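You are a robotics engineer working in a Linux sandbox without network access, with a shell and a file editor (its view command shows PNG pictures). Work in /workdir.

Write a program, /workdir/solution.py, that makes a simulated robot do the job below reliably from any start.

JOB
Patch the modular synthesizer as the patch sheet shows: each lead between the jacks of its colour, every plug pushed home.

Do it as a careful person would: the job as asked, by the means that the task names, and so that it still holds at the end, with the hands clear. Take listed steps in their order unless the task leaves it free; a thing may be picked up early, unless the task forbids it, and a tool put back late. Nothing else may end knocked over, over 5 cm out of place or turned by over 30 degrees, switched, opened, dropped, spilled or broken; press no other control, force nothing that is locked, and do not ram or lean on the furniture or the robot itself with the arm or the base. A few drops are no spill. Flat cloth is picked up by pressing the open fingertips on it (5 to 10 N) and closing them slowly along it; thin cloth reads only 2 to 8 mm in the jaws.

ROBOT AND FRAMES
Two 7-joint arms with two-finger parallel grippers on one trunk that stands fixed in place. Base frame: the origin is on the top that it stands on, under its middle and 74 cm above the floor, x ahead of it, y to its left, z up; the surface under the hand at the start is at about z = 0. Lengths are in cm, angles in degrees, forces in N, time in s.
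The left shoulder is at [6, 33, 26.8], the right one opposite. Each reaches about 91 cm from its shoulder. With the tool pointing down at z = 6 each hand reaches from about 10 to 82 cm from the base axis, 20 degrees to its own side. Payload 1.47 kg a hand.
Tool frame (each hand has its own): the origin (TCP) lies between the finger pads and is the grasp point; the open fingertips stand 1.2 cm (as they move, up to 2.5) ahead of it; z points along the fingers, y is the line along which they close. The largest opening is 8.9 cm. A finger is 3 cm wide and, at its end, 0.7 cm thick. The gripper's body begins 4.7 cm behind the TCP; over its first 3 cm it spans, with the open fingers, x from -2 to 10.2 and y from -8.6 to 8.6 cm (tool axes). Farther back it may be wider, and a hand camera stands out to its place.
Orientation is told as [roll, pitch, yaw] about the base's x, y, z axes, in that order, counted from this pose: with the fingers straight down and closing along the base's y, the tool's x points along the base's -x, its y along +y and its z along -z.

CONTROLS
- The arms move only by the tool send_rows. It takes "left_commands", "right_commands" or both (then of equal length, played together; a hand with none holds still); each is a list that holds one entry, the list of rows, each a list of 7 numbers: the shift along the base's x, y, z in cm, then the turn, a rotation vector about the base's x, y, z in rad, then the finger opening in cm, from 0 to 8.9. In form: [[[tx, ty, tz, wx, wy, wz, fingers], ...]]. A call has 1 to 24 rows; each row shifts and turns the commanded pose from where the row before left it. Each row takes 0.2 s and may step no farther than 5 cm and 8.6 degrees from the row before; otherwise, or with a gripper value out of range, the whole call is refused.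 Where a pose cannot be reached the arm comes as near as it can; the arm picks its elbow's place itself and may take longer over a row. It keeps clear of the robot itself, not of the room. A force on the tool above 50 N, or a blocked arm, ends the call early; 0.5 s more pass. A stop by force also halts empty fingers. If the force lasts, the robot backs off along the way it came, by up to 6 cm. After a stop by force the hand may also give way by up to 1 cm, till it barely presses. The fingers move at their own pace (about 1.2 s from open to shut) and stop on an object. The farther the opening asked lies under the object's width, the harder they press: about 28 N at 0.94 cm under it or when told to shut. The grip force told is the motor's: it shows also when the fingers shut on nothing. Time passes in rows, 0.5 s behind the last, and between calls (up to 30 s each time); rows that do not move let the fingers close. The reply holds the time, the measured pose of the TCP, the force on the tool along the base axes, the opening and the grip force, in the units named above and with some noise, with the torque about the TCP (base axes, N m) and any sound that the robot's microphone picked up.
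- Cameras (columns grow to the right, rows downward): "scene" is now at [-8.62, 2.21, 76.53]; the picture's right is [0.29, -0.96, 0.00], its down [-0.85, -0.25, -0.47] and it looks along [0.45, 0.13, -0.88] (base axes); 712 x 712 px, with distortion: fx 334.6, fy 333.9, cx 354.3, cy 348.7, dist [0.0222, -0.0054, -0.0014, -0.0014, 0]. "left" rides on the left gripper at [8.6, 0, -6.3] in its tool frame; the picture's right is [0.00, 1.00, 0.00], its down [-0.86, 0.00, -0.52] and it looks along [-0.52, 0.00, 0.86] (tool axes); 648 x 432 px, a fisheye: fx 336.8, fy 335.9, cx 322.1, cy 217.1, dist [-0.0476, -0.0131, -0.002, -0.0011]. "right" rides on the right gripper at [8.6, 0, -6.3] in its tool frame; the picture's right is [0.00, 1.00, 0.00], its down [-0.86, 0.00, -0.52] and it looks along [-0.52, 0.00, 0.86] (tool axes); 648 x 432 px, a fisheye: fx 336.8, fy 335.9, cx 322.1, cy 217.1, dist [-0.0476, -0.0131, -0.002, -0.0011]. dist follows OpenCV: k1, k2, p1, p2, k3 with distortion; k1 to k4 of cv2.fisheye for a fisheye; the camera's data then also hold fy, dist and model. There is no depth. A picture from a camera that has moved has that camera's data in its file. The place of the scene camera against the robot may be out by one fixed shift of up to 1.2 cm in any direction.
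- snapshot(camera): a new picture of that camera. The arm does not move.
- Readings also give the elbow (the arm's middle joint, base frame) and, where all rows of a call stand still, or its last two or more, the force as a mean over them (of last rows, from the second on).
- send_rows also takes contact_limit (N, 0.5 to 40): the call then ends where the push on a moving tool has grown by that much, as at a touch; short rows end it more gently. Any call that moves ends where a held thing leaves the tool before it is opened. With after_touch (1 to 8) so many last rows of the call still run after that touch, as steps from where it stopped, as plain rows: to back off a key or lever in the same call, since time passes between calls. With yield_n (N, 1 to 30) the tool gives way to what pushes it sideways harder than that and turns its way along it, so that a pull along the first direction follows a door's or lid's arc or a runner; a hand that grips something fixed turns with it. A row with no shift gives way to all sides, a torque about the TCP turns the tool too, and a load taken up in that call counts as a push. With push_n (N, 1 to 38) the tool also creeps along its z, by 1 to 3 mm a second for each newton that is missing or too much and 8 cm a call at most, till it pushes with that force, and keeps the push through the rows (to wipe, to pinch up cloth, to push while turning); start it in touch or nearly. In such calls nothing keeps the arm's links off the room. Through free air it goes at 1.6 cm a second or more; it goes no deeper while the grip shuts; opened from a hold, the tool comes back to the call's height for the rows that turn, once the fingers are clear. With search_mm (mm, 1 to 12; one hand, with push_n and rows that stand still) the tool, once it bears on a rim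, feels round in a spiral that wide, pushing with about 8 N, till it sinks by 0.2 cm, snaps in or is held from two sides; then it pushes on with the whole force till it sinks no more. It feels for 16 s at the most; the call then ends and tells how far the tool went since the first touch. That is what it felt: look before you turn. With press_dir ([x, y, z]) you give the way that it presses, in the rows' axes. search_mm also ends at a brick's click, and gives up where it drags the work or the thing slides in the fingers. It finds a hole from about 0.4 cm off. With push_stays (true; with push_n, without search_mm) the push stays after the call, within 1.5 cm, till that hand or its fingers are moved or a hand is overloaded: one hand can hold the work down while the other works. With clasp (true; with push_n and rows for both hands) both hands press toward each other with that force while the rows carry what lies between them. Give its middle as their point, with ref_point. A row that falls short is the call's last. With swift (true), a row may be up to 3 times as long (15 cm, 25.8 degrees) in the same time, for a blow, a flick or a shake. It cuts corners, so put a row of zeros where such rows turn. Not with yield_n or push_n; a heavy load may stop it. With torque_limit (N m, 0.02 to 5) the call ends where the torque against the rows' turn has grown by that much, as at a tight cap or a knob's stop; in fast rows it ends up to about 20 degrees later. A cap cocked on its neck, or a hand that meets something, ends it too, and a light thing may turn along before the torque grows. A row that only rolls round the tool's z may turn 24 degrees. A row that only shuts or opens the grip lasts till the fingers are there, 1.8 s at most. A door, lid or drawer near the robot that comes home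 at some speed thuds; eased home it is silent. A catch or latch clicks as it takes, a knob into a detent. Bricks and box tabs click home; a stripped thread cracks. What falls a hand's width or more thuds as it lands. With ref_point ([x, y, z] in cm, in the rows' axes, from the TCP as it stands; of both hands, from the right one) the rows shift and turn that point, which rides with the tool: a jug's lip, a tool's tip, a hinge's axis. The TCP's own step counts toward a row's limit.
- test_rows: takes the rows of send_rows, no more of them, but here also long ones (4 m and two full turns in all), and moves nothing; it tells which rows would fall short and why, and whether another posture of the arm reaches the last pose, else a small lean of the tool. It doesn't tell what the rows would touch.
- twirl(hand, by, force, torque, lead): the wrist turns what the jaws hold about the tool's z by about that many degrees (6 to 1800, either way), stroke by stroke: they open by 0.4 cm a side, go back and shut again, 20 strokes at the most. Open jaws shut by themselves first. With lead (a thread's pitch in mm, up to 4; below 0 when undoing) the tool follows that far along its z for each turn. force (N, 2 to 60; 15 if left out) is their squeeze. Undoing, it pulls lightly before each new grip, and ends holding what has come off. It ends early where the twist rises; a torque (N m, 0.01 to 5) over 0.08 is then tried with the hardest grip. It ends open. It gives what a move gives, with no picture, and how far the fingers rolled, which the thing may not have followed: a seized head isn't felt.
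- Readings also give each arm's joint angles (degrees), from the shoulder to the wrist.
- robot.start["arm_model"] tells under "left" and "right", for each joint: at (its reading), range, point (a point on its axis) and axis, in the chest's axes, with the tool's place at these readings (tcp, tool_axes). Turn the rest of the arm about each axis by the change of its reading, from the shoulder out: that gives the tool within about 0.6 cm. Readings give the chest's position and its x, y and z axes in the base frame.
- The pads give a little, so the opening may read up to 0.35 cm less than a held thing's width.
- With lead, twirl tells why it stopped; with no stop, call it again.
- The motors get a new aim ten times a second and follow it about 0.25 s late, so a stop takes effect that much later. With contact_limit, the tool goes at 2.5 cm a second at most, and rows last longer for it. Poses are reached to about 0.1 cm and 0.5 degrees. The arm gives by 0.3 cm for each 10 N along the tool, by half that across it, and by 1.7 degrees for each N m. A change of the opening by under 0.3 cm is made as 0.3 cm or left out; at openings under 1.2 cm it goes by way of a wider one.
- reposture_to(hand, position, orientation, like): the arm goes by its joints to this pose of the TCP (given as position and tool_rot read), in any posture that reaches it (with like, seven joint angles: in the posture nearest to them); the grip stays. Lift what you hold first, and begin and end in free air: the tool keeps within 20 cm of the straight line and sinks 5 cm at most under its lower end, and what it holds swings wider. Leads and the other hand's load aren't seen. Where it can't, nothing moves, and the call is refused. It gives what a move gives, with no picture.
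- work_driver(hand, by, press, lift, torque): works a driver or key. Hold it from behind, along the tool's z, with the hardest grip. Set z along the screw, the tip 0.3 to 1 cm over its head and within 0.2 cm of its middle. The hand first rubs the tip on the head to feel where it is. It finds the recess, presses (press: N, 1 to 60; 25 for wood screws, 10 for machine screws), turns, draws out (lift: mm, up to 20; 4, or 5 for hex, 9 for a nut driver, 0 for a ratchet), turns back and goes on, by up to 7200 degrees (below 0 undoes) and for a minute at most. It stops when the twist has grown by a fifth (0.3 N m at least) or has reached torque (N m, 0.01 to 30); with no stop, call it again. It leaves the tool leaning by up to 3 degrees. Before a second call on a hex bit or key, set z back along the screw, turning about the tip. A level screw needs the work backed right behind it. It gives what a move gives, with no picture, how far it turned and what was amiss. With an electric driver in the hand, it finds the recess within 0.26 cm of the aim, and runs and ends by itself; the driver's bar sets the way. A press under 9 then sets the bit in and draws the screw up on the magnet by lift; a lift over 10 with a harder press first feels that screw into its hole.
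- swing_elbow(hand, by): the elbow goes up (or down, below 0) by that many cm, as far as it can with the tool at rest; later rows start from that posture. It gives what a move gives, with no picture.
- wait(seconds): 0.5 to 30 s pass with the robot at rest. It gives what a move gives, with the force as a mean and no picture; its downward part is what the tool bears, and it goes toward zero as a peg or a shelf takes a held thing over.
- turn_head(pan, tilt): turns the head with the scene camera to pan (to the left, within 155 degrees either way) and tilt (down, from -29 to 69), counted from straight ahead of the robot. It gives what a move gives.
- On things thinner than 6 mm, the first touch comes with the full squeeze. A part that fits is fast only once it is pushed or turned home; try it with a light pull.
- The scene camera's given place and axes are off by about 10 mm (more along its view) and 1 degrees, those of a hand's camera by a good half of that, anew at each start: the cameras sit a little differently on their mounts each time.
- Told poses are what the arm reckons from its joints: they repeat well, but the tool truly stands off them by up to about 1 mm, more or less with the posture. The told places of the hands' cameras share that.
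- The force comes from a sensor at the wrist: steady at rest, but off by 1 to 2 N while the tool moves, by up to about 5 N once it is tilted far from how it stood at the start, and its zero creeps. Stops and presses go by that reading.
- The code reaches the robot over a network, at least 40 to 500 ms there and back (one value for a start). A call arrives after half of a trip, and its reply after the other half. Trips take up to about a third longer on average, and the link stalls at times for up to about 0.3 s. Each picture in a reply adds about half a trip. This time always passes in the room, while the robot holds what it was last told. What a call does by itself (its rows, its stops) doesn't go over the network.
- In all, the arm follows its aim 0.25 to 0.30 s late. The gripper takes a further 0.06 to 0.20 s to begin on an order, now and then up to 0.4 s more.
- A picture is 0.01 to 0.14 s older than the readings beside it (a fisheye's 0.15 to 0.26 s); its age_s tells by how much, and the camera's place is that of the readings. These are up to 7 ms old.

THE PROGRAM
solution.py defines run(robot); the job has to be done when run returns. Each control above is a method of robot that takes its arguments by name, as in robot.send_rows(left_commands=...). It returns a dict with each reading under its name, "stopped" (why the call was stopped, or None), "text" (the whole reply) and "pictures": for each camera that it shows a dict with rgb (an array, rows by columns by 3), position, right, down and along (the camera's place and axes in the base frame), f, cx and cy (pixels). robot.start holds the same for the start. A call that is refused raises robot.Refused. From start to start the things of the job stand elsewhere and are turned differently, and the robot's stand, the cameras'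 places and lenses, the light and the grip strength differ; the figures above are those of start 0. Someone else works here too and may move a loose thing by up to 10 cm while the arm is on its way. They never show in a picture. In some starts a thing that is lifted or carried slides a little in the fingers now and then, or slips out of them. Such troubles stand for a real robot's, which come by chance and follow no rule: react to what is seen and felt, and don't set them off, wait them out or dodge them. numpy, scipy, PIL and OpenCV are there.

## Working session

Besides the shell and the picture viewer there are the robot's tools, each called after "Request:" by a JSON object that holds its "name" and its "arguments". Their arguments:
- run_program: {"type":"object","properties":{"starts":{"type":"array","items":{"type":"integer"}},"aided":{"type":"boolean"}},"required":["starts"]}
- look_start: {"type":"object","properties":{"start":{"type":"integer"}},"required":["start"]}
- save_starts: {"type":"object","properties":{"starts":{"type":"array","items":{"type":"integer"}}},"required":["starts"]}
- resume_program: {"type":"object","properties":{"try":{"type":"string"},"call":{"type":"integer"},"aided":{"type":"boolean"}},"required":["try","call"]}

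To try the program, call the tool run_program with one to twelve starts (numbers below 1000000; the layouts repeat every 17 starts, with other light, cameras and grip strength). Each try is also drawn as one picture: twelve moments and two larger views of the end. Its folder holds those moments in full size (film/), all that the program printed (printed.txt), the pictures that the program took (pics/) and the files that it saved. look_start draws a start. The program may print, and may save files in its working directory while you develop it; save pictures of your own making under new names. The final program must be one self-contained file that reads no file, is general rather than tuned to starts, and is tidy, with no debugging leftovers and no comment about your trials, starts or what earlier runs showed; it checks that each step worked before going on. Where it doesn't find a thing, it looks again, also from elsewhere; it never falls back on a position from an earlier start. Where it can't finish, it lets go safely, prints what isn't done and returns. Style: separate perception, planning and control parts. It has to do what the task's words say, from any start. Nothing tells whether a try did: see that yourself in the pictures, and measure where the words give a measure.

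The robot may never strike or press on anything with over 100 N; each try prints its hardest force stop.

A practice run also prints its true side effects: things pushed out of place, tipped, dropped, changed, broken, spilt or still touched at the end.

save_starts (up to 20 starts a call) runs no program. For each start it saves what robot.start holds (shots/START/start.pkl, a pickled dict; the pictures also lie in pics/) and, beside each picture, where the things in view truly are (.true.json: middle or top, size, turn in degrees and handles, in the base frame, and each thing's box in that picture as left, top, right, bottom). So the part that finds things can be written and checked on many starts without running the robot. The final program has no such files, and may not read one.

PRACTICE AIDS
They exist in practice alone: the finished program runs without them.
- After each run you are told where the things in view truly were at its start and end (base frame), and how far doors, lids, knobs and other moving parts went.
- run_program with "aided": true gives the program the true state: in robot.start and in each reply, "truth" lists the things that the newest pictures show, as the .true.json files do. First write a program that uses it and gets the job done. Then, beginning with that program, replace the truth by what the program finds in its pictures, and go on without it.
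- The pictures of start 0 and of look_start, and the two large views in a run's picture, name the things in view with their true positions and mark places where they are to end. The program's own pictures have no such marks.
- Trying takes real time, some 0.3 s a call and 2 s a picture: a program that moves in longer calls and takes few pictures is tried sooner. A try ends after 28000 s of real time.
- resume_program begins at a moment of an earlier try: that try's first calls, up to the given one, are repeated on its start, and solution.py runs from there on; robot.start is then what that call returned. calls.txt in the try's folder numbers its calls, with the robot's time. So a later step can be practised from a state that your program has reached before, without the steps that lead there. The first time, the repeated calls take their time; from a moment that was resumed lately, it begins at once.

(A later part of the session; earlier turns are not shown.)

```bash
cd /workdir; cat src/a_head.py; cat src/c_plan.py
```

```text
"""Patch a modular synthesizer as its patch sheet shows.

One hand picks a lead up by a plug and lets it hang, the other takes the
hanging plug, and each hand then pushes its plug home in its jack.
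Lengths are in cm, angles in degrees, forces in N.
"""
import contextlib
import itertools

import cv2
import numpy as np
from scipy.optimize import least_squares, minimize
from scipy.spatial.distance import cdist
from scipy.spatial.transform import Rotation

# =============================================================================
# Shapes of the things and of the gripper
# =============================================================================

HANDS = ("left", "right")
OTHER = {"left": "right", "right": "left"}
SIDE = {"left": 1.0, "right": -1.0}
UP = np.array([0.0, 0.0, 1.0])

# Hue and usual strength of each colour of lead.
COLOURS = {"red": (3.0, 0.68), "yellow": (47.0, 0.68), "green": (125.0, 0.48),
           "blue": (223.0, 0.55), "purple": (282.0, 0.42)}

# A plug is told by the middle of its barrel's front face and the way its pin points.
PIN, BARREL, TAIL = 1.4, 2.7, 1.0
BARREL_R, CABLE = 0.55, 30
LYING_HEIGHT = 1.05

# A jack is (column, row): columns from the left, row 0 the upper and farther one.
JACKS = list(itertools.product(range(6), range(2)))
COLUMN_PITCH, ROW_PITCH, PANEL_HEIGHT = 5.554, 4.0, 5.3
KNOB_BEHIND, KNOB_HEIGHT = 5.6, 1.3

# The sheet: right of its middle (u) and up its slope (v).
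SHEET_SIZE, SHEET_LEAN = (42.0, 29.7), 27.0
SHEET_PITCH, SHEET_ROWS, SHEET_KNOBS, SHEET_FRAME = 6.55, (19.3, 13.9), 23.8, (12.0, 26.8)

# The two corners of a fingertip in the tool frame: off and on the camera's side.
HEEL, TOE = np.array([-1.5, 0.0, 2.42]), np.array([1.5, 0.0, 2.45])


class Mishap(Exception):
    """A step did not work out; the job may go on from what is found then."""


def unit(vector):
    return np.asarray(vector, float) / np.linalg.norm(vector)


def heading(angle):
    return np.array([np.cos(np.radians(angle)), np.sin(np.radians(angle)), 0.0])


def bearing(vector):
    return np.degrees(np.arctan2(vector[1], vector[0]))


def wrapped(angle):
    return (angle + 180.0) % 360.0 - 180.0


def turn(yaw, pitch=0.0):
    (cy, sy, _), (cp, sp, _) = heading(yaw), heading(pitch)
    return np.array([[cy * cp, -sy, cy * sp], [sy * cp, cy, sy * sp], [-sp, 0.0, cp]])


def tool_axes(pose):
    """The tool's axes at a pose, which is [x, y, z, yaw, pitch]."""
    return turn(pose[3], pose[4]) * [-1.0, 1.0, -1.0]


def spin_between(axes, other):
    return Rotation.from_matrix(other @ axes.T).as_rotvec()


def pose_with(tool_point, at, yaw, pitch):
    """The pose that brings a point of the tool frame to a place."""
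    pose = np.array([0.0, 0.0, 0.0, yaw, pitch])
    pose[:3] = at - tool_axes(pose) @ tool_point
    return pose


def shifted(pose, shift):
    return pose + np.r_[shift, 0.0, 0.0]


class Plug:
    def __init__(self, front, way):
        self.front, self.way = np.asarray(front, float), unit(way)

    def behind(self, distance):
        """The point on the axis so far behind the barrel's front."""
        return self.front - np.multiply.outer(distance, self.way)

    @property
    def tip(self):
        return self.behind(-PIN)

    def in_base(self, place, axes):
        return Plug(place + axes @ self.front, axes @ self.way)

    def squeezed(self, across):
        """As two pads that close along a direction turn it."""
        way = unit(self.way - across * (self.way @ across))
        return Plug(self.behind(BARREL / 2) + BARREL / 2 * way, way)

    def in_tool(self, place, axes):
        """As the closed pads hold it: in the plane between them."""
        plug = self.squeezed(axes[:, 1])
        return Plug((plug.front - place) @ axes * [1.0, 0.0, 1.0], plug.way @ axes)

    @property
    def slant(self):
        """Of a held plug: its angle from the fingers toward the camera."""
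        return np.degrees(np.arctan2(self.way[0], self.way[2]))


class Panel:
    """The synthesizer's panel, told by the middle of its field of jacks."""

    def __init__(self, middle, yaw):
        self.middle, self.yaw = np.asarray(middle, float), yaw

    def point(self, back, left, up=0.0):
        return self.middle + np.stack(np.broadcast_arrays(back, left, up), axis=-1) @ turn(self.yaw).T

    def jack(self, jack):
        return self.point((0.5 - jack[1]) * ROW_PITCH, (2.5 - jack[0]) * COLUMN_PITCH)

    def tail(self, jack):
        """Where the cable leaves a plug that is home."""
        return self.jack(jack) + (BARREL + TAIL) * UP

    def shift_from(self, other):
        return max(np.linalg.norm(self.jack(jack) - other.jack(jack)) for jack in JACKS)

    def carries(self, place):
        back, left, _ = (place - self.middle) @ turn(self.yaw)
        return -4.5 < back < 9.7 and abs(left) < 18.0

    def knob(self, column):
        return self.point(ROW_PITCH / 2 + KNOB_BEHIND, (2.5 - column) * COLUMN_PITCH)


class Sheet:
    """The patch sheet, told by the middle of its lower edge."""

    def __init__(self, foot, yaw):
        self.foot, self.yaw = np.asarray(foot, float), yaw
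        self.back, left, self.up = turn(yaw, SHEET_LEAN).T
        self.right = -left

    def point(self, u, v):
        return self.foot + np.multiply.outer(u, self.right) + np.multiply.outer(v, self.up)

    def disc(self, jack):
        return (jack[0] - 2.5) * SHEET_PITCH, SHEET_ROWS[jack[1]]

    def hides(self, place, eye):
        """Whether the sheet stands between an eye and a place."""
        u, v, share = np.linalg.solve(np.c_[self.right, self.up, eye - place], eye - self.foot)
        return 0.0 < share < 1.0 and abs(u) < SHEET_SIZE[0] / 2 + 1.0 and v < SHEET_SIZE[1] + 1.0


# =============================================================================
# Planning
# =============================================================================

class ArmModel:
    """An arm's kinematics, and the joint motion that follows a row of poses."""

    # For each ball on the arm, from the wrist to the stand: its link, how far along that it is, and its radius.
    LINK_BALLS = (np.repeat(np.arange(4), (6, 3, 5, 7)), np.concatenate([np.linspace(0, 1, n) for n in (6, 3, 5, 7)]),
                  np.repeat([6.5, 7.0, 7.5, 6.3], (6, 3, 5, 7)))

    def __init__(self, start, hand):
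        model = start["arm_model"][hand]
        chest, axes = np.array(start["chest position"]), np.array(start["chest axes"])
        self.side = SIDE[hand]
        self.zero, self.limits = np.array(model["at"]), np.array(model["range"])
        self.points = np.array(model["point"]) @ axes + chest
        self.axes = np.array([unit(axis) for axis in np.array(model["axis"]) @ axes])
        self.tcp = np.array(model["tcp"]) @ axes + chest
        self.tool = Rotation.from_matrix((np.array(model["tool_axes"]) @ axes).T).as_matrix()

    def forward(self, joints):
        """The tool's place and axes, and a point and the axis of each joint."""
        turns = Rotation.from_rotvec(self.axes * np.radians(joints - self.zero)[:, None]).as_matrix()
        spin, shift = np.eye(3), np.zeros(3)
        points, axes = np.zeros((7, 3)), np.zeros((7, 3))
        for i in range(7):
            points[i], axes[i] = spin @ self.points[i] + shift, spin @ self.axes[i]
            spin = spin @ turns[i]
            shift = points[i] - spin @ self.points[i]
        return spin @ self.tcp + shift, spin @ self.tool, points, axes

    def reach(self, pose, joints, locked=(), steps=12):
        """The nearest joint angles that give the pose, or None."""
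        goal = tool_axes(pose)
        low, high = self.limits[:, 0] + 1.0, self.limits[:, 1] - 1.0
        for _ in range(steps):
            place, tool, points, axes = self.forward(joints)
            off = goal @ tool.T
            twist = 0.5 * np.array([off[2, 1] - off[1, 2], off[0, 2] - off[2, 0], off[1, 0] - off[0, 1]])
            error = np.r_[pose[:3] - place, 20.0 * twist]
            if np.linalg.norm(error) < 0.1:
                return joints
            jacobian = np.r_[np.cross(axes, place - points).T, 20.0 * axes.T]
            jacobian[:, list(locked)] = 0.0
            for _ in range(2):
                step = jacobian.T @ np.linalg.solve(jacobian @ jacobian.T + np.eye(6), error)
                jacobian[:, ((joints <= low) & (step < 0)) | ((joints >= high) & (step > 0))] = 0.0
            step *= min(1.0, 0.25 / (np.abs(step).max() + 1e-9))
            joints = np.clip(joints + np.degrees(step), low, high)
        return None

    def balls(self, joints, shape):
        """Balls (x, y, z, radius) that cover the hand, the forearm, the rest of the arm and the motors beside that."""
        place, tool, points, axes = self.forward(joints)
        shoulder, elbow, wrist = points[1], points[3], points[5]
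        bend = wrist + 0.65 * axes[4] * ((elbow - wrist) @ axes[4])
        corners = np.array([wrist, bend, elbow, shoulder, shoulder * [1.0, 1.0, 0.0]])
        link, share, radius = self.LINK_BALLS
        arm = np.column_stack([corners[link] + share[:, None] * (corners[link + 1] - corners[link]), radius])
        motors = arm[link == 2] - 6.0 * self.side * np.c_[np.linspace(axes[3], axes[1], 5), np.zeros(5)]
        return np.column_stack([shape[:, :3] @ tool.T + place, shape[:, 3]]), arm[link < 2], arm[link >= 2], motors


def hand_balls(opening, held=None):
    """Balls (x, y, z, radius) in the tool frame that cover a hand and its plug, whose tail is the last."""
    half, knuckle = opening / 2, 4.5 + 0.31 * opening
    one_side = [(x, half + 0.35, z, 0.35) for x in (-1.15, 0.0, 1.15) for z in (2.08, 1.2)]
    one_side += [(x, half + 0.65, z, 0.7) for x in (-0.85, 0.85) for z in (0.2, -1.0)]
    one_side += [(0.0, half + 1.0, -2.3, 1.6), (0.0, (half + 1.0 + knuckle) / 2, -3.4, 1.6),
                 (0.0, knuckle, -4.4, 1.7), (0.0, 3.0, -6.9, 2.5), (0.0, 2.1, -10.0, 3.3),
                 (-4.3, 0.6, -9.8, 1.9), (-4.3, 0.6, -11.0, 1.9)]
    one_side += [(x, 1.25, z, 0.4) for x, z in ((9.75, -5.7), (10.9, -7.75), (7.7, -7.05), (8.85, -9.0))]
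    balls = one_side + [(x, -y, z, r) for x, y, z, r in one_side]
    balls += [(0.0, 0.0, -6.9, 2.5), (9.3, 0.0, -7.4, 1.7), (6.8, 0.0, -9.0, 1.6), (4.5, 0.0, -9.8, 1.6),
              (0.0, 0.0, -14.0, 4.3), (0.0, 0.0, -18.0, 4.6), (0.0, -5.3, -17.0, 1.8),
              (0.0, 0.0, -22.0, 5.0), (0.0, 0.0, -26.0, 5.3)]
    if held is not None:
        balls += [(*held.behind(-0.9), 0.5), (*held.behind(0.4), 0.6), (*held.behind(BARREL + TAIL), 0.3)]
    return np.array(balls)


class Room:
    """What the arms have to keep clear of, as boxes."""

    def __init__(self):
        self.boxes = {}
        self.put("table", [40.0, 0.0, -10.0], np.eye(3), [100.0, 200.0, 10.0])
        self.put("mast", [-2.0, 0.0, 35.0], np.eye(3), [6.0, 5.0, 35.0])
        self.put("head", [-5.0, 1.0, 76.0], np.eye(3), [9.0, 9.0, 8.0])

    def put(self, name, middle, axes, half):
        self.boxes[name] = (np.asarray(middle, float), axes, np.asarray(half, float))

    @contextlib.contextmanager
    def having(self, name, *box):
        self.put(name, *box)
        try:
            yield
        finally:
            del self.boxes[name]

    def put_synth(self, panel, filled):
        axes = turn(panel.yaw)
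        self.boxes = {name: box for name, box in self.boxes.items() if name not in JACKS}
        self.put("case", panel.point(2.6, 0.0, -PANEL_HEIGHT / 2), axes, [7.1, 18.0, PANEL_HEIGHT / 2])
        for column in range(6):
            self.put(f"knob {column}", panel.knob(column), axes, [1.1, 1.1, KNOB_HEIGHT + 0.3])
        for jack in filled:
            self.put(jack, panel.jack(jack), axes, [BARREL_R, BARREL_R, BARREL + TAIL + 0.5])

    def put_sheet(self, sheet):
        width, height = SHEET_SIZE
        axes = np.c_[sheet.back, sheet.right, sheet.up]
        self.put("sheet", sheet.point(0.0, height / 2) + 4.0 * sheet.back, axes, [5.0, width / 2 + 1, height / 2 + 1])
        self.put("wall", sheet.foot + 40.0 * heading(0.0), np.eye(3), [20.0, 200.0, 150.0])

    def clearance(self, balls, without=()):
        middles, axes, halves = (np.array(part) for part in
                                 zip(*(box for name, box in self.boxes.items() if name not in without)))
        beyond = np.abs((balls[None, :, :3] - middles[:, None]) @ axes) - halves[:, None]
        distance = np.linalg.norm(np.maximum(beyond, 0.0), axis=2) + np.minimum(beyond.max(axis=2), 0.0)
        return distance.min(axis=0) - balls[:, 3]


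def sampled(starts, ways, speed=4.0):
    """Poses, one a row, that lead each hand through its waypoints in step with the other."""
    poses = {hand: [starts[hand]] for hand in ways}
    legs = len(next(iter(ways.values())))
    for leg in range(legs):
        moves = {hand: ways[hand][leg] - poses[hand][-1] for hand in ways}
        rows = max(max(np.linalg.norm(m[:3]) / speed, np.linalg.norm(m[3:]) / 8.2) for m in moves.values())
        steps = np.ones(max(1, int(np.ceil(rows))))
        if rows > 2.5:
            steps = np.r_[[0.3, 0.7] if leg == 0 else [1.0], steps[2:], [0.7, 0.3] if leg == legs - 1 else [1.0]]
        for hand in ways:
            poses[hand] += list(poses[hand][-1] + np.outer(np.cumsum(steps) / steps.sum(), moves[hand]))
    return poses


def calmed(poses):
    """The poses averaged over the time of one swing of a hanging lead, so that it is left without any."""
    padded = np.pad(poses, ((4, 4), (0, 0)), "edge")
    return list(np.mean([padded[k:len(padded) - 4 + k] for k in range(5)], axis=0))


def gaps(balls, others):
    return (cdist(balls[:, :3], others[:, :3]) - others[:, 3]).min(axis=1) - balls[:, 3]


class HandState:
    def __init__(self, pose, joints, opening, held):
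        self.pose, self.joints, self.opening, self.held = pose, joints, opening, held
        self.shape = hand_balls(max(opening, 2 * BARREL_R), held)


def changed(state, hand, **changes):
    now = {name: getattr(state[hand], name) for name in ("pose", "joints", "opening", "held")}
    return {**state, hand: HandState(**{**now, **changes})}


class Planner:
    """Tries motions out on the arms' models. A state maps each hand to a HandState."""

    SPAN = 23.0  # how far apart the tails of a lead's plugs may be with slack in its cable

    def __init__(self, start):
        self.models = {hand: ArmModel(start, hand) for hand in HANDS}
        self.room = Room()
        self.anchor = None  # the tail of the plug that is home, while the lead's other plug is not

    def clearances(self, state, joints, moving, without=()):
        parts = {hand: self.models[hand].balls(joints[hand], state[hand].shape) for hand in HANDS}
        found = []
        for hand in moving:
            tool, forearm, rest, motors = parts[hand]
            outer, other = np.r_[tool, forearm], np.vstack(parts[OTHER[hand]])
            found += [self.room.clearance(outer, without), gaps(tool, rest), gaps(np.r_[outer, motors], other) - 1.0]
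        tails = [parts[hand][0][-1, :3] for hand in HANDS if state[hand].held] + [self.anchor]
< truncated lines 349-461 >
...E_HEIGHT, PICK_HEIGHT, HANG_HEIGHT, HANG_DROP = 7.0, 5.0, 46.5, 30.8
PICK_OPENING, TAKE_OPENING, RELEASE_OPENING = 2.5, 3.3, 2.2
CABLE_GRIPS = np.array([[0.0, 0.0, 1.2], [0.0, 0.0, 1.75], [-0.8, 0.0, 1.6], [0.8, 0.0, 1.6]])
ROCK, STAND_GAP, TOUCH_SCATTER = 5.0, 8.5, 0.13
HANG_SPOTS = ((33.0, 33.0), (38.0, 30.0), (29.0, 36.0), (33.0, 26.0))
HANG_YAWS = (160.0, 210.0, 120.0, 185.0, 90.0, 240.0, 60.0, 270.0, 30.0, 300.0, 0.0, 330.0)
TAKE_LEANS = np.array([55.0, 40.0, 70.0, 25.0, 85.0])
LEANS = (15.0, 30.0, 0.0, 45.0, -15.0, 60.0, -30.0, 80.0, -50.0, 100.0, 125.0, 150.0)


def slanted(slant):
    cos, sin, _ = heading(slant)
    return np.array([sin, 0.0, cos])


def standoff(grip):
    """How far the barrel's front stands ahead of the fingers."""
    return min((grip.front - corner) @ grip.way for corner in (HEEL, TOE))


def is_usable(grip):
    """Whether a plug that is held so can be plugged in."""
    return (15.0 < grip.slant < 42.0 and 0.0 < standoff(grip) < 1.7
            and (grip.front - HEEL) @ slanted(grip.slant + 90.0) > 0.2)


def upright_grip(slant=32.0):
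    """The grip on a plug that hangs or stands, with its cable clear of the gripper's body."""
    way, start = slanted(slant), np.array([-0.2, 0.0, TOE[2]])
    return Plug(start + way * ((TOE - start) @ way + 0.6), way)


def lying_grip(slant):
    """The grip on a lying plug when the lower corner of the fingertips is just off the ground."""
    corner, up = (HEEL, slanted(slant + 90.0)) if slant > 0 else (TOE, slanted(slant - 90.0))
    return Plug(corner + np.interp(abs(slant), (30.0, 90.0), (2.1, 2.8)) * slanted(slant) + 0.43 * up, slanted(slant))


def lean_along(plug, yaw):
    return np.degrees(np.arctan2(-plug.way @ heading(yaw), -plug.way[2]))


def grasp_pose(plug, grip, yaw):
    """The pose at a yaw in which a plug lies in the fingers as the grip tells."""
    return pose_with(grip.front, plug.squeezed(heading(yaw + 90.0)).front, yaw, lean_along(plug, yaw) - grip.slant)


def pick_pose(plug, grip):
    return grasp_pose(plug, grip, bearing(-plug.way * np.sign(grip.slant)))


def over_jack(grip, place, height, lean):
    """The pose with the held plug upright, its tip so high over a place, and the hand leaning that way."""
    return pose_with(grip.tip, place + height * UP, 180.0 + lean, -grip.slant)


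def backed(pose, distance):
    return shifted(pose, -distance * tool_axes(pose)[:, 2])


def viewing(mount, target, yaw, pitch, distance):
    """The pose in which a hand camera sees the target a little above its picture's middle."""
    return pose_with(mount.place + distance * unit(mount.axes[2] - 0.15 * mount.axes[1]), target, yaw, pitch)


def waiting(hand, panel):
    """Where an empty hand is out of the other's way, and ready to take a hanging plug."""
    left = 12.0 if hand == "left" else -55.0
    return np.array([34.0, panel.middle[1] + left, 32.0, 180.0 + 45.0 * SIDE[hand], -15.0])


def viewpoints(plug, yaw):
    """Two poses from which a hanging plug shows before it is taken at this yaw."""
    pose = grasp_pose(plug, upright_grip(), yaw)
    return [shifted(pose, tool_axes(pose) @ offset) for offset in ([2.8, 5.0, -8.8], [1.6, -5.0, -6.9])]


def search_offsets(yaw):
    """Places round a jack to try the pin at, reaching farthest where the grip is known least."""
    cells = [(0.17 * (along + 0.5 * (across % 2)), 0.15 * across) for along in range(-4, 5) for across in range(-1, 2)]
    cells.sort(key=lambda cell: np.hypot(cell[0], 3.6 * cell[1]))
    return [along * heading(yaw) + across * heading(yaw + 90.0) for along, across in cells[:17]]


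# ---- Plans for the steps of the job -----------------------------------------

def chosen(plans, failures):
    """One of the plans, another one after each failure; None if there is none."""
    plans = list(itertools.islice(plans, failures + 1))
    return plans[failures % len(plans)] if plans else None


def lead_order(patch):
    """The colours so ordered that no plug stands behind a jack, where the hand is, when that is filled."""
    def blocked(order):
        turn_of = {jack: place for place, colour in enumerate(order) for jack in patch[colour]}
        return sum(turn_of[column, 0] < turn_of.get((column, 1), -1) for column, row in turn_of if row == 0)

    return min(itertools.permutations(sorted(patch)), key=blocked)


def pick_plans(planner, state, plugs, panel):
    """Ways to pick up one of the plugs, those with a usable grip first: (hand, plug, grip, approach).

    The wrist only comes low beyond the plug, where the table is free."""
    for slant, plug in itertools.product((30.0, 36.0, 40.0, 90.0, -90.0, 65.0), plugs):
        if 0.0 < slant < 60.0 and abs(bearing(-plug.way)) > 25.0:
            continue
        grip = lying_grip(slant)
        for hand in sorted(HANDS, key=lambda hand: SIDE[hand] * (panel.middle[1] - plug.front[1])):
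            ready, pose = changed(state, hand, opening=PICK_OPENING), pick_pose(plug, grip)
            approach = planner.fits(ready[hand], pose) and planner.approach(
                ready, hand, shifted(pose, PICK_HEIGHT * UP),
                lambda after: planner.trial(after, {hand: [shifted(after[hand].pose, -PICK_HEIGHT * UP)]}))
            if approach:
                yield hand, plug, grip, approach
                break


def straight_hang(grip):
    """How a straight lead's free plug hangs from a hand with this grip, in the axes of the hand's yaw."""
    return Plug([4.0 * np.sign(grip.slant), 0.0, -HANG_DROP], -UP)


def free_plug(pose, hang):
    return hang.in_base(pose[:3], turn(pose[3]))


def take_yaws(taker, plug):
    """The yaws at which a hand can get a hanging plug square between its fingers, from under its cable."""
    return [yaw for yaw in 180.0 + SIDE[taker] * TAKE_LEANS
            if -52.0 < lean_along(plug, yaw) < 12.0 and abs(plug.way @ heading(yaw + 90.0)) < 0.15]


def lifting_ways(now, goal):
    """Ways that first lift a lead clear of the table and then take it to the goal."""
    for height, ahead, turned in itertools.product((HANG_HEIGHT, 36.0), (30.0, 37.0), (0.5, 0.8, 0.2)):
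        yield [np.r_[max(now[0], ahead), now[1], height, now[3] + turned * (goal[3] - now[3]), 0.0], goal]
    lifted = np.r_[now[:2], max(now[2], 26.0), now[3], now[4] / 2]
    for turned in (0.0, 1.0):
        yield [lifted, np.r_[goal[0] + 4.0, goal[1], 36.0, now[3] + turned * (goal[3] - now[3]), 0.0], goal]


def hang_plans(planner, state, holder, panel, hang):
    """Ways to hold a lead up beside the synthesizer so that the other hand can see and take its free plug."""
    taker = OTHER[holder]
    for (ahead, aside), yaw in itertools.product(HANG_SPOTS, HANG_YAWS):
        goal = planner.wound(state, holder, np.array([ahead, panel.middle[1] - aside, HANG_HEIGHT, yaw, 0.0]))
        plug = free_plug(goal, hang)
        if not (take_yaws(taker, plug) and planner.promising(state, {holder: goal})):
            continue
        for way in lifting_ways(state[holder].pose, goal):
            after = planner.trial(state, {holder: way}, 1.0)
            if after:
                if sighting_plan(planner, after, taker, plug):
                    yield way
                break


def hanging_cable(room, plug):
    return room.having("cable", plug.behind(BARREL) + 10.0 * UP, np.eye(3), [0.8, 0.8, 14.0])


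def reach_for(planner, state, taker, plug, yaw):
    """The way that brings the open fingers round a hanging plug at a yaw, or None."""
    grip, step = upright_grip(np.clip(33.0 + lean_along(plug, yaw), 33.0, 39.0)), 4.5 * heading(yaw)
    found = planner.route(
        state, {taker: shifted(grasp_pose(plug, grip, yaw), -step)},
        lambda after: planner.trial(after, {taker: [shifted(after[taker].pose, step)]}, 0.5, ["cable"]))
    return found and found[0][taker] + [shifted(found[1][taker].pose, step)]


def sighting_plan(planner, state, taker, plug):
    """The yaw at which a hanging plug can be seen and then taken, and the approach to the first look; or None."""
    state = changed(state, taker, opening=TAKE_OPENING)
    with hanging_cable(planner.room, plug):
        for yaw in take_yaws(taker, plug):
            first, second = viewpoints(plug, yaw)
            approach = planner.approach(state, taker, first, lambda seeing: planner.route(
                seeing, {taker: second}, lambda after: reach_for(planner, after, taker, plug, yaw)))
            if approach:
                return yaw, approach
    return None


def take_plan(planner, state, taker, plug, yaw):
    """As reach_for, at the nearest yaw that suits how the plug hangs."""
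    with hanging_cable(planner.room, plug):
        yaws = sorted(take_yaws(taker, plug), key=lambda other: abs(other - yaw))
        return next(filter(None, (reach_for(planner, state, taker, plug, other) for other in yaws)), None)


def insertion_plans(planner, state, hand, place):
    """Ways that bring the held plug over a jack, and the lead's other plug along if that is held too."""
    grip, partner = state[hand].held, OTHER[hand]
    depth = STAGE_HEIGHT + PIN - max(0.0, 0.5 - standoff(grip))

    def goes_home(after):
        home = shifted(after[hand].pose, -depth * UP)
        opened = changed(after, hand, held=None, opening=RELEASE_OPENING)
        return planner.trial(opened, {hand: [home, backed(home, 5.0)]})

    released = changed(state, hand, held=None, opening=RELEASE_OPENING)[hand]
    for lean in LEANS:
        goals = [{hand: over_jack(grip, place, STAGE_HEIGHT, SIDE[hand] * lean)}]
        rocked = pose_with(grip.tip, place + (STAGE_HEIGHT - depth + 0.4) * UP, goals[0][hand][3], -grip.slant - ROCK)
        if not (planner.fits(released, shifted(goals[0][hand], -depth * UP)) and planner.fits(released, rocked)):
            continue
        if state[partner].held:
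            goals = [{**goals[0], partner: over_jack(state[partner].held, place + 17.0 * heading(SIDE[partner] * way),
                                                     10.0, SIDE[partner] * outward)}
                     for way, outward in ((90.0, 30.0), (90.0, 50.0), (110.0, 65.0), (70.0, 15.0))]
        found = next(filter(None, (planner.route(state, each, goes_home) for each in goals)), None)
        if found:
            yield found[0]


def unplug_plan(planner, state, hand, jack, place):
    """The pose in which to grip a plug that is home, and the approach to it; or None."""
    state = changed(state, hand, opening=RELEASE_OPENING)
    for lean in LEANS:
        pose = grasp_pose(Plug(place, -UP), upright_grip(), 180.0 + SIDE[hand] * lean)
        approach = planner.fits(state[hand], pose, [jack]) and planner.approach(
            state, hand, backed(pose, 7.0),
            lambda after: planner.trial(after, {hand: [backed(after[hand].pose, -7.0)]}, without=[jack]))
        if approach:
            return pose, approach
    return None


def stand_gap(planner, points):
    """How near the points come to the axis of an arm's stand."""
    return cdist(points[:, :2], [model.points[0, :2] for model in planner.models.values()]).min()


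def drawing_arc(cable, station, panel):
    """Places that take a point of a cable over the line between its tails and behind it, with some slack left."""
    span, along = np.linalg.norm(cable[-1] - cable[0]), unit(cable[-1] - cable[0])
    near, far = station - 4.0, CABLE - station - 4.0
    aside = max(0.0, (span ** 2 + near ** 2 - far ** 2) / (2 * span))
    back = np.cross(UP, along) * np.sign(np.cross(UP, along) @ heading(panel.yaw))
    return [cable[0] + aside * along + np.sqrt(max(near ** 2 - aside ** 2, 0.0)) * (cos * back + sin * UP)
            for cos, sin, _ in map(heading, (110.0, 70.0, 30.0))]


def met_by_fingers(points, radius, pose, opening):
    """Whether any of the balls gets between the fingers, and whether any gets under them, on their way to a pose."""
    along, across, ahead = ((points - pose[:3]) @ tool_axes(pose)).T
    outside, beyond = np.maximum(np.abs(along) - TOE[0], ahead - TOE[2]), np.abs(across) - opening / 2
    return (np.any((outside < 0.0) & (beyond < 0.0)),
            np.any((outside < radius + 0.1) & (np.abs(beyond - 0.45) < 0.6 + radius)))


def pinches(cable, others):
    """Ways to set the fingers over a cable: (cable from its nearer end, station, grip, pose, opening).

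    Those come first that are far along the cable, hold it deep and meet no other cable."""
    def dense(*cables):
        return np.vstack([part for each in cables for part in (each, (each[1:] + each[:-1]) / 2)])

    own, rest, found = dense(cable), dense(*others, cable[:0]), []
    plugs = np.array([each[end] + rise * UP for each in (cable, *others) for end in (0, -1) for rise in range(-3, 2)])
    for grip, askew, pitch, opening, cable, station in itertools.product(
            CABLE_GRIPS, (0.0, -25.0, 25.0), (-25.0, -10.0, -40.0), (3.2, 2.2), (cable, cable[::-1]), range(7, 15)):
        way = unit(cable[station + 2] - cable[station - 2])
        pose = pose_with(grip, cable[station], bearing(way) + askew, pitch)
        if not (abs(way @ tool_axes(pose)[:, 2]) > 0.85 or met_by_fingers(own, 0.25, pose, opening)[1]
                or any(met_by_fingers(plugs, BARREL_R, pose, opening))):
            cost = np.dot(met_by_fingers(rest, 0.25, pose, opening), (7.0, 1.5)) + 3.0 * grip[2] - min(station, 13)
            found.append((cost, (cable, station, grip, pose, opening)))
    return [pinch for _, pinch in sorted(found, key=lambda item: item[0])]


def drawing_plans(planner, state, cable, others, panel):
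    """Ways to draw a cable back from the arm's stand: (hand, opening, way to it, poses from the grip on)."""
    for (cable, station, grip, pose, opening), hand in itertools.product(pinches(cable, others), HANDS):
        swing = wrapped(bearing(cable[-1] - cable[0]) - pose[3])
        arc = list(zip([cable[station], *drawing_arc(cable, station, panel)], (0.0, 0.4, 0.7, 1.0)))

        def pull(yaw):
            return [pose_with(grip, point, yaw + swing * share, pose[4]) for point, share in arc]

        def can_pull(after):
            poses = pull(after[hand].pose[3])
            return planner.trial(after, {hand: poses + [backed(poses[-1], 13.0)]})

        ready = changed(state, hand, opening=opening)
        found = (stand_gap(planner, pose[None]) > 10.3
                 and all(planner.fits(ready[hand], each) for each in pull(pose[3]))
                 and planner.promising(ready, {hand: pose})
                 and planner.route(ready, {hand: backed(pose, 7.0)}, can_pull))
        if found:
            yield hand, opening, found[0][hand], pull(found[1][hand].pose[3])


def widest_opening(planner, state, hand):
    """How far a hand has room to open where it is."""
    joints = {each: state[each].joints for each in HANDS}
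    return next((opening for opening in (7.0, 5.5, 4.0)
                 if planner.clearances(changed(state, hand, opening=opening), joints, [hand]).min() > 0.0), 2.2)
```

```bash
cd /workdir; cat src/d_ctrl.py; cat dev/allplans.sh; cat dev/faults2.py; cat dev/hook.py
```

```text
# =============================================================================
# Control
# =============================================================================

class Arms:
    """Moves the two arms, keeps their readings and takes pictures."""

    def __init__(self, robot, planner):
        self.robot, self.planner = robot, planner
        self.readings = robot.start
        self.opening = {hand: min(8.9, robot.start[hand + "_gripper_width"]) for hand in HANDS}
        self.held = {hand: None for hand in HANDS}
        self.yaw = {hand: 0.0 for hand in HANDS}
        self.mounts = {hand: Mount.told(robot.start["pictures"][hand], *self.frame(hand)) for hand in HANDS}
        self.gains = {camera: np.ones(3) for camera in (*HANDS, "scene")}
        self.sounds = []

    def reading(self, hand, name):
        return np.array(self.readings[f"{hand}_{name}"], float)

    def frame(self, hand):
        angles = Rotation.from_euler("xyz", self.reading(hand, "tool_rot"), degrees=True)
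        return self.reading(hand, "position"), angles.as_matrix() * [-1.0, 1.0, -1.0]

    def pose(self, hand):
        _, pitch, yaw = self.reading(hand, "tool_rot")
        return np.r_[self.reading(hand, "position"), self.yaw[hand] + wrapped(yaw - self.yaw[hand]), pitch]

    def state(self):
        return {hand: HandState(self.pose(hand), self.reading(hand, "joint angles"), self.opening[hand],
                                self.held[hand]) for hand in HANDS}

    def plug(self, hand):
        """The held plug in the base frame."""
        return self.held[hand].in_base(*self.frame(hand))

    def heard(self, sound, since):
        return any(sound in line for line in self.sounds[since:])

    def note(self, reply):
        """Keeps a call's readings and tells why it was stopped, if it was."""
        self.readings = reply
        self.sounds += [line for line in reply["text"].splitlines() if line.startswith("heard")]
        for hand in HANDS:
            if self.held[hand] and self.reading(hand, "gripper_width") < 0.2:
                self.held[hand] = None
                raise Mishap(f"the plug slipped out of the {hand} hand")
        return reply["stopped"]

    def wait(self, seconds):
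        self.note(self.robot.wait(seconds=seconds))

    def row(self, hand, shift=(0.0, 0.0, 0.0), spin=(0.0, 0.0, 0.0)):
        return [*shift, *spin, self.opening[hand]]

    def send(self, rows, **options):
        commands = {hand + "_commands": [np.asarray(some, float).tolist()] for hand, some in rows.items()}
        try:
            return self.note(self.robot.send_rows(**commands, **options))
        except self.robot.Refused as refusal:
            raise Mishap(f"a move was refused: {refusal}") from None

    def nudge(self, hand, shift):
        rows = int(np.linalg.norm(shift) / 1.5) + 1
        stopped = self.send({hand: [self.row(hand, shift / rows)] * rows + [self.row(hand)]})
        if stopped:
            raise Mishap(stopped)

    def touch(self, hand, shift, step, force):
        """Moves slowly till the hand meets something; tells if it did."""
        rows = int(np.ceil(np.linalg.norm(shift) / step))
        return self.send({hand: [self.row(hand, shift / rows)] * rows}, contact_limit=force) is not None

    def rock(self, hand, pivot):
        """Pitches the hand to and fro about a point."""
        step = np.radians(ROCK / 2) * self.frame(hand)[1][:, 1]
        rows = [self.row(hand, spin=share * step) for share in (1, 1, -1, -1, -1, -1, 1, 1, 0)]
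        stopped = self.send({hand: rows}, ref_point=(pivot - self.reading(hand, "position")).tolist())
        if stopped:
            raise Mishap(stopped)

    def fingers(self, hand, opening):
        self.opening[hand], self.held[hand] = opening, None
        self.send({hand: [self.row(hand)]})
        return self.reading(hand, "gripper_width")

    def follow(self, ways, speed=4.0, still=1, calm=False, **options):
        """Leads the hands through waypoints and lets them come to rest."""
        starts = {hand: self.pose(hand) for hand in ways}
        poses = {hand: calmed(some) if calm else some for hand, some in sampled(starts, ways, speed).items()}
        rows = {}
        for hand, some in poses.items():
            axes = [self.frame(hand)[1]] + [tool_axes(pose) for pose in some[1:]]
            spins = [spin_between(a, b) for a, b in zip(axes, axes[1:])]
            spins[0] *= min(1.0, 0.149 / (np.linalg.norm(spins[0]) + 1e-9))
            rows[hand] = [self.row(hand, (b - a)[:3], spin) for a, b, spin in zip(some, some[1:], spins)]
            rows[hand] += [self.row(hand)] * still
        for first in range(0, len(next(iter(rows.values()))), 24):
            stopped = self.send({hand: some[first:first + 24] for hand, some in rows.items()}, **options)
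            self.yaw.update({hand: some[:first + 25][-1][3] for hand, some in poses.items()})
            if stopped:
                raise Mishap(stopped)
        for hand, some in poses.items():
            off = self.pose(hand) - some[-1]
            if np.linalg.norm(off[:3]) > 1.5 or np.abs(off[3:]).max() > 5.0:
                raise Mishap(f"the {hand} hand did not get where it should")

    def in_reach(self, hand, poses):
        """Whether the robot itself tells that a hand can go through the poses."""
        poses = [self.pose(hand), *poses]
        halves = [(a, (a + b) / 2, b) for a, b in zip(poses, poses[1:])]
        rows = [self.row(hand, (b - a)[:3], spin_between(tool_axes(a), tool_axes(b)))
                for leg in halves for a, b in zip(leg, leg[1:])]
        try:
            return "short" not in self.robot.test_rows(**{hand + "_commands": [np.array(rows).tolist()]})["text"]
        except self.robot.Refused:
            return False

    def lead(self, hand, poses, speed=4.0, still=1, **options):
        """Leads one hand through poses that are known to be free and near in yaw."""
        yaw = self.pose(hand)[3]
        poses = [np.r_[pose[:3], yaw + wrapped(pose[3] - yaw), pose[4]] for pose in poses]
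        self.follow({hand: poses}, speed, still, **options)

    def go(self, **goals):
        """Takes the hands to poses by a free way; tells if there was one."""
        found = self.planner.route(self.state(), goals)
        if found:
            self.follow(found[0])
        return found is not None

    def swing(self, hand, pose):
        """Takes an empty hand to a pose by its joints, so that the arm ends upright; tells if it could."""
        after = self.planner.swing(self.state(), hand, pose)
        if after is None:
            return False
        try:
            stopped = self.note(self.robot.reposture_to(
                hand=hand, position=pose[:3].tolist(), orientation=[0.0, float(pose[4]), float(wrapped(pose[3]))],
                like=after[hand].joints.tolist()))
        except self.robot.Refused:
            return False
        self.yaw[hand] = pose[3]
        if stopped:
            raise Mishap(stopped)
        return True

    def raise_elbows(self, hands):
        for hand in hands:
            rise = self.planner.elbow_rise(self.state(), hand)
            if rise > 2.0:
                try:
                    self.note(self.robot.swing_elbow(hand=hand, by=float(rise)))
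                except self.robot.Refused:
                    pass

    def bring(self, hand, pose):
        """Takes an empty hand to a pose in free air, upright if it can; tells if it got there."""
        return self.swing(hand, pose) or self.go(**{hand: pose})

    def approach(self, hand, opening, plan):
        high, ways = plan
        if high is not None and not self.swing(hand, high):
            raise Mishap(f"the {hand} arm could not change its posture")
        self.opening[hand] = opening
        self.follow(ways)

    def look(self, camera):
        picture = self.robot.snapshot(camera=camera)["pictures"][camera]
        if camera == "scene":
            return View(picture, self.gains[camera])
        return View(picture, self.gains[camera], self.mounts[camera], self.frame(camera))


cd /workdir; timeout 550 python dev/plansim.py 0 1 2 3 4 5 6 7 8 > tmp/p1.txt 2>&1 & sleep 3; timeout 550 python dev/plansim.py 9 10 11 12 13 14 15 16 > tmp/p2.txt 2>&1; wait; cat tmp/p1.txt tmp/p2.txt


# ---- development only: my own deliberate faults, to exercise the recovery steps
_KINDS = ['lift', 'second', 'badgrip', 'hung', 'carry_a', 'slide', 'carry_b', 'panel']
_F = dict(plan={}, armed=None)
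def _drop(arms, hand):
    print('  [injected drop]', hand, arms.pose(hand), 'call', _R.n)
    arms.robot.send_rows(**{hand + '_commands': [[[0, 0, 0, 0, 0, 0, 3.0]]]})
    rep = arms.robot.send_rows(**{hand + '_commands': [[[0, 0, 0, 0, 0, 0, 0.0]]]})
    print('  [width after]', rep[hand + '_gripper_width'])
    return arms.note(rep)
_send = Arms.send
def _faulty_send(self, rows, **options):
    a = _F['armed']
    n = len(next(iter(rows.values())))
    if a and n >= 5 and self.held[a[0]]:
        _F['armed'] = None
        k = max(1, int(a[1] * n))
        for h in rows: self.yaw[h] = self.pose(h)[3]
        _send(self, {h: r[:k] for h, r in rows.items()}, **options)
        for h in rows: self.yaw[h] += np.degrees(sum(r[5] for r in rows[h][:k]))
        _drop(self, a[0])
        return 'injected'
    return _send(self, rows, **options)
Arms.send = _faulty_send
def _due(colour, *kinds):
    k = _F['plan'].get(colour)
    if k in kinds:
        print('  [inject]', colour, k, 'call', _R.n); del _F['plan'][colour]; return k
_toe, _sight, _insert = Skills.take_other_end, Skills.sight, Skills.insert
def _f_toe(self, holder, colour, failures):
    if _due(colour, 'lift'): _F['armed'] = (holder, _rng.uniform(0.35, 0.9))
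    _toe(self, holder, colour, failures)
    if _due(colour, 'badgrip'): self.tries[HANDS[_rng.integers(2)]] = 3
def _f_sight(self, taker, colour, plug, yaw):
    if _due(colour, 'hung'): _drop(self.arms, OTHER[taker])
    return _sight(self, taker, colour, plug, yaw)
def _f_insert(self, hand, colour, jack):
    both = all(self.arms.held.values())
    if both and _due(colour, 'carry_a'): _F['armed'] = (hand, _rng.uniform(0.4, 0.95))
    if both and _due(colour, 'carry_b'): _F['armed'] = (OTHER[hand], _rng.uniform(0.4, 0.95))
    if not both and _due(colour, 'second'): _F['armed'] = (hand, _rng.uniform(0.3, 0.9))
    if both and _due(colour, 'slide'):
        for h in HANDS:
            g = self.arms.held[h]; mid = g.behind(1.8); da = _rng.choice([-7.0, -4.0, 4.0, 7.0]); way = slanted(g.slant + da)
            d = _rng.choice([-0.45, -0.25, 0.25]) * np.array([0.0, 0.0, 1.0])
            self.arms.held[h] = Plug(mid + 1.8 * way + d, way); print('  [belief]', h, da, d, is_usable(self.arms.held[h]))
    if both and _due(colour, 'panel'):
        p = self.scout.panel; self.scout.place_synth(Panel(p.middle + 3.0 * heading(_rng.uniform(0, 360)), p.yaw + _rng.choice([-5.0, 5.0])))
    return _insert(self, hand, colour, jack)
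Skills.take_other_end, Skills.sight, Skills.insert = _f_toe, _f_sight, _f_insert
_run2 = run
_DROPS = ['slide', 'second', 'slide', 'carry_b', 'slide', 'second', 'carry_b', 'carry_a', 'lift']
def _do(self):
    self.succeeds(self.survey)
    order = self.unpatched(); k = _rng.integers(len(order))
    kind = _DROPS[_rng.integers(len(_DROPS))]
    if kind != 'lift': kind = ['lift', 'hung'][_rng.integers(2)]
    todo = order[max(0, k - 1):k + 1] if kind == 'second' else [order[k]]
    _F['plan'][order[k]] = kind
    print('faults', _F['plan'], 'leads', todo)
    self.STEPS = 18
    for colour in todo: self.patch_lead(colour)
    for hand in HANDS: self.succeeds(self.scout.rest, hand)
    print('RESULT', {c: not self.empty_jacks(c) for c in todo})
Job.do = _do
def run(robot):
    global _rng
    _rng = np.random.default_rng(int(robot.start['pictures']['scene']['rgb'].sum()) % 100000)
    _run2(robot)


# ---- development only: log every call and the program's own estimates
import pickle as _pk, time as _tm, traceback as _tb, functools as _ft
np.set_printoptions(precision=2, suppress=True, linewidth=200)
class _Logged:
    def __init__(s, robot):
        s._r = robot; s.Refused = robot.Refused; s.start = robot.start; s.log = []; s.truth = robot.start.get('truth')
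        s._add('start', {}, robot.start); s.t = robot.start.get('t', 0); s.n = 0; s.notes = []
    def _add(s, name, kw, rep):
        d = dict(rep)
        if 'pictures' in d: d['pictures'] = {c: {k: v for k, v in p.items() if k != 'rgb'} for c, p in d['pictures'].items()}
        s.log.append((name, kw, d))
    def __getattr__(s, name):
        f = getattr(s._r, name)
        def call(**kw):
            s.n += 1
            try: rep = f(**kw)
            except s.Refused as e:
                s.log.append((name, kw, {'refused': str(e)})); raise
            s._add(name, kw, rep); s.t = rep.get('t', s.t)
            if rep.get('truth') is not None: s.truth = rep['truth']
            return rep
        return call
def _plain(x):
    if isinstance(x, Plug): return ('Plug', x.front, x.way)
    if isinstance(x, Panel): return ('Panel', x.middle, x.yaw)
    if isinstance(x, Sheet): return ('Sheet', x.foot, x.yaw)
    if isinstance(x, Mount): return ('Mount', x.place, x.axes)
    if isinstance(x, (list, tuple)): return type(x)(_plain(y) for y in x)
    if isinstance(x, dict): return {k: _plain(v) for k, v in x.items()}
    if x is None or isinstance(x, (str, int, float, np.ndarray, np.generic)): return x
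    return type(x).__name__
_A = []
def _traced(name, f):
    @_ft.wraps(f)
    def g(*a, **k):
        if a and isinstance(a[0], (Scout, Skills)) and not _A: _A.append(a[0].arms)
        note = dict(name=name, args=_plain(a), n0=_R.n, t0=_R.t); _R.notes.append(note)
        try: out = f(*a, **k); note['out'] = _plain(out); return out
        except Exception as e: note['error'] = repr(e); raise
        finally:
            note.update(n1=_R.n, t1=_R.t)
            if _A: note.update(held=_plain(_A[0].held), mounts=_plain(_A[0].mounts), gains=dict(_A[0].gains))
    return g
for _c in (Scout, Skills):
    for _n, _f in list(vars(_c).items()):
        if callable(_f) and not _n.startswith('_') and not isinstance(_f, staticmethod): setattr(_c, _n, _traced(_n, _f))
for _n in ('find_lying', 'find_hanging', 'triangulate', 'barrel_ends', 'modules_agree', 'stands_in', 'fit_panel', 'find_sheet', 'find_panel'):
    if _n in globals(): globals()[_n] = _traced(_n, globals()[_n])
_run = run
def run(robot):
    global _R
    _R = _Logged(robot)
    try: _run(_R)
    finally:
        _pk.dump(_R.log, open('log.pkl', 'wb')); _pk.dump(_R.notes, open('notes.pkl', 'wb')); print('cpu', round(_tm.process_time(), 1), 't', _R.t)
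```

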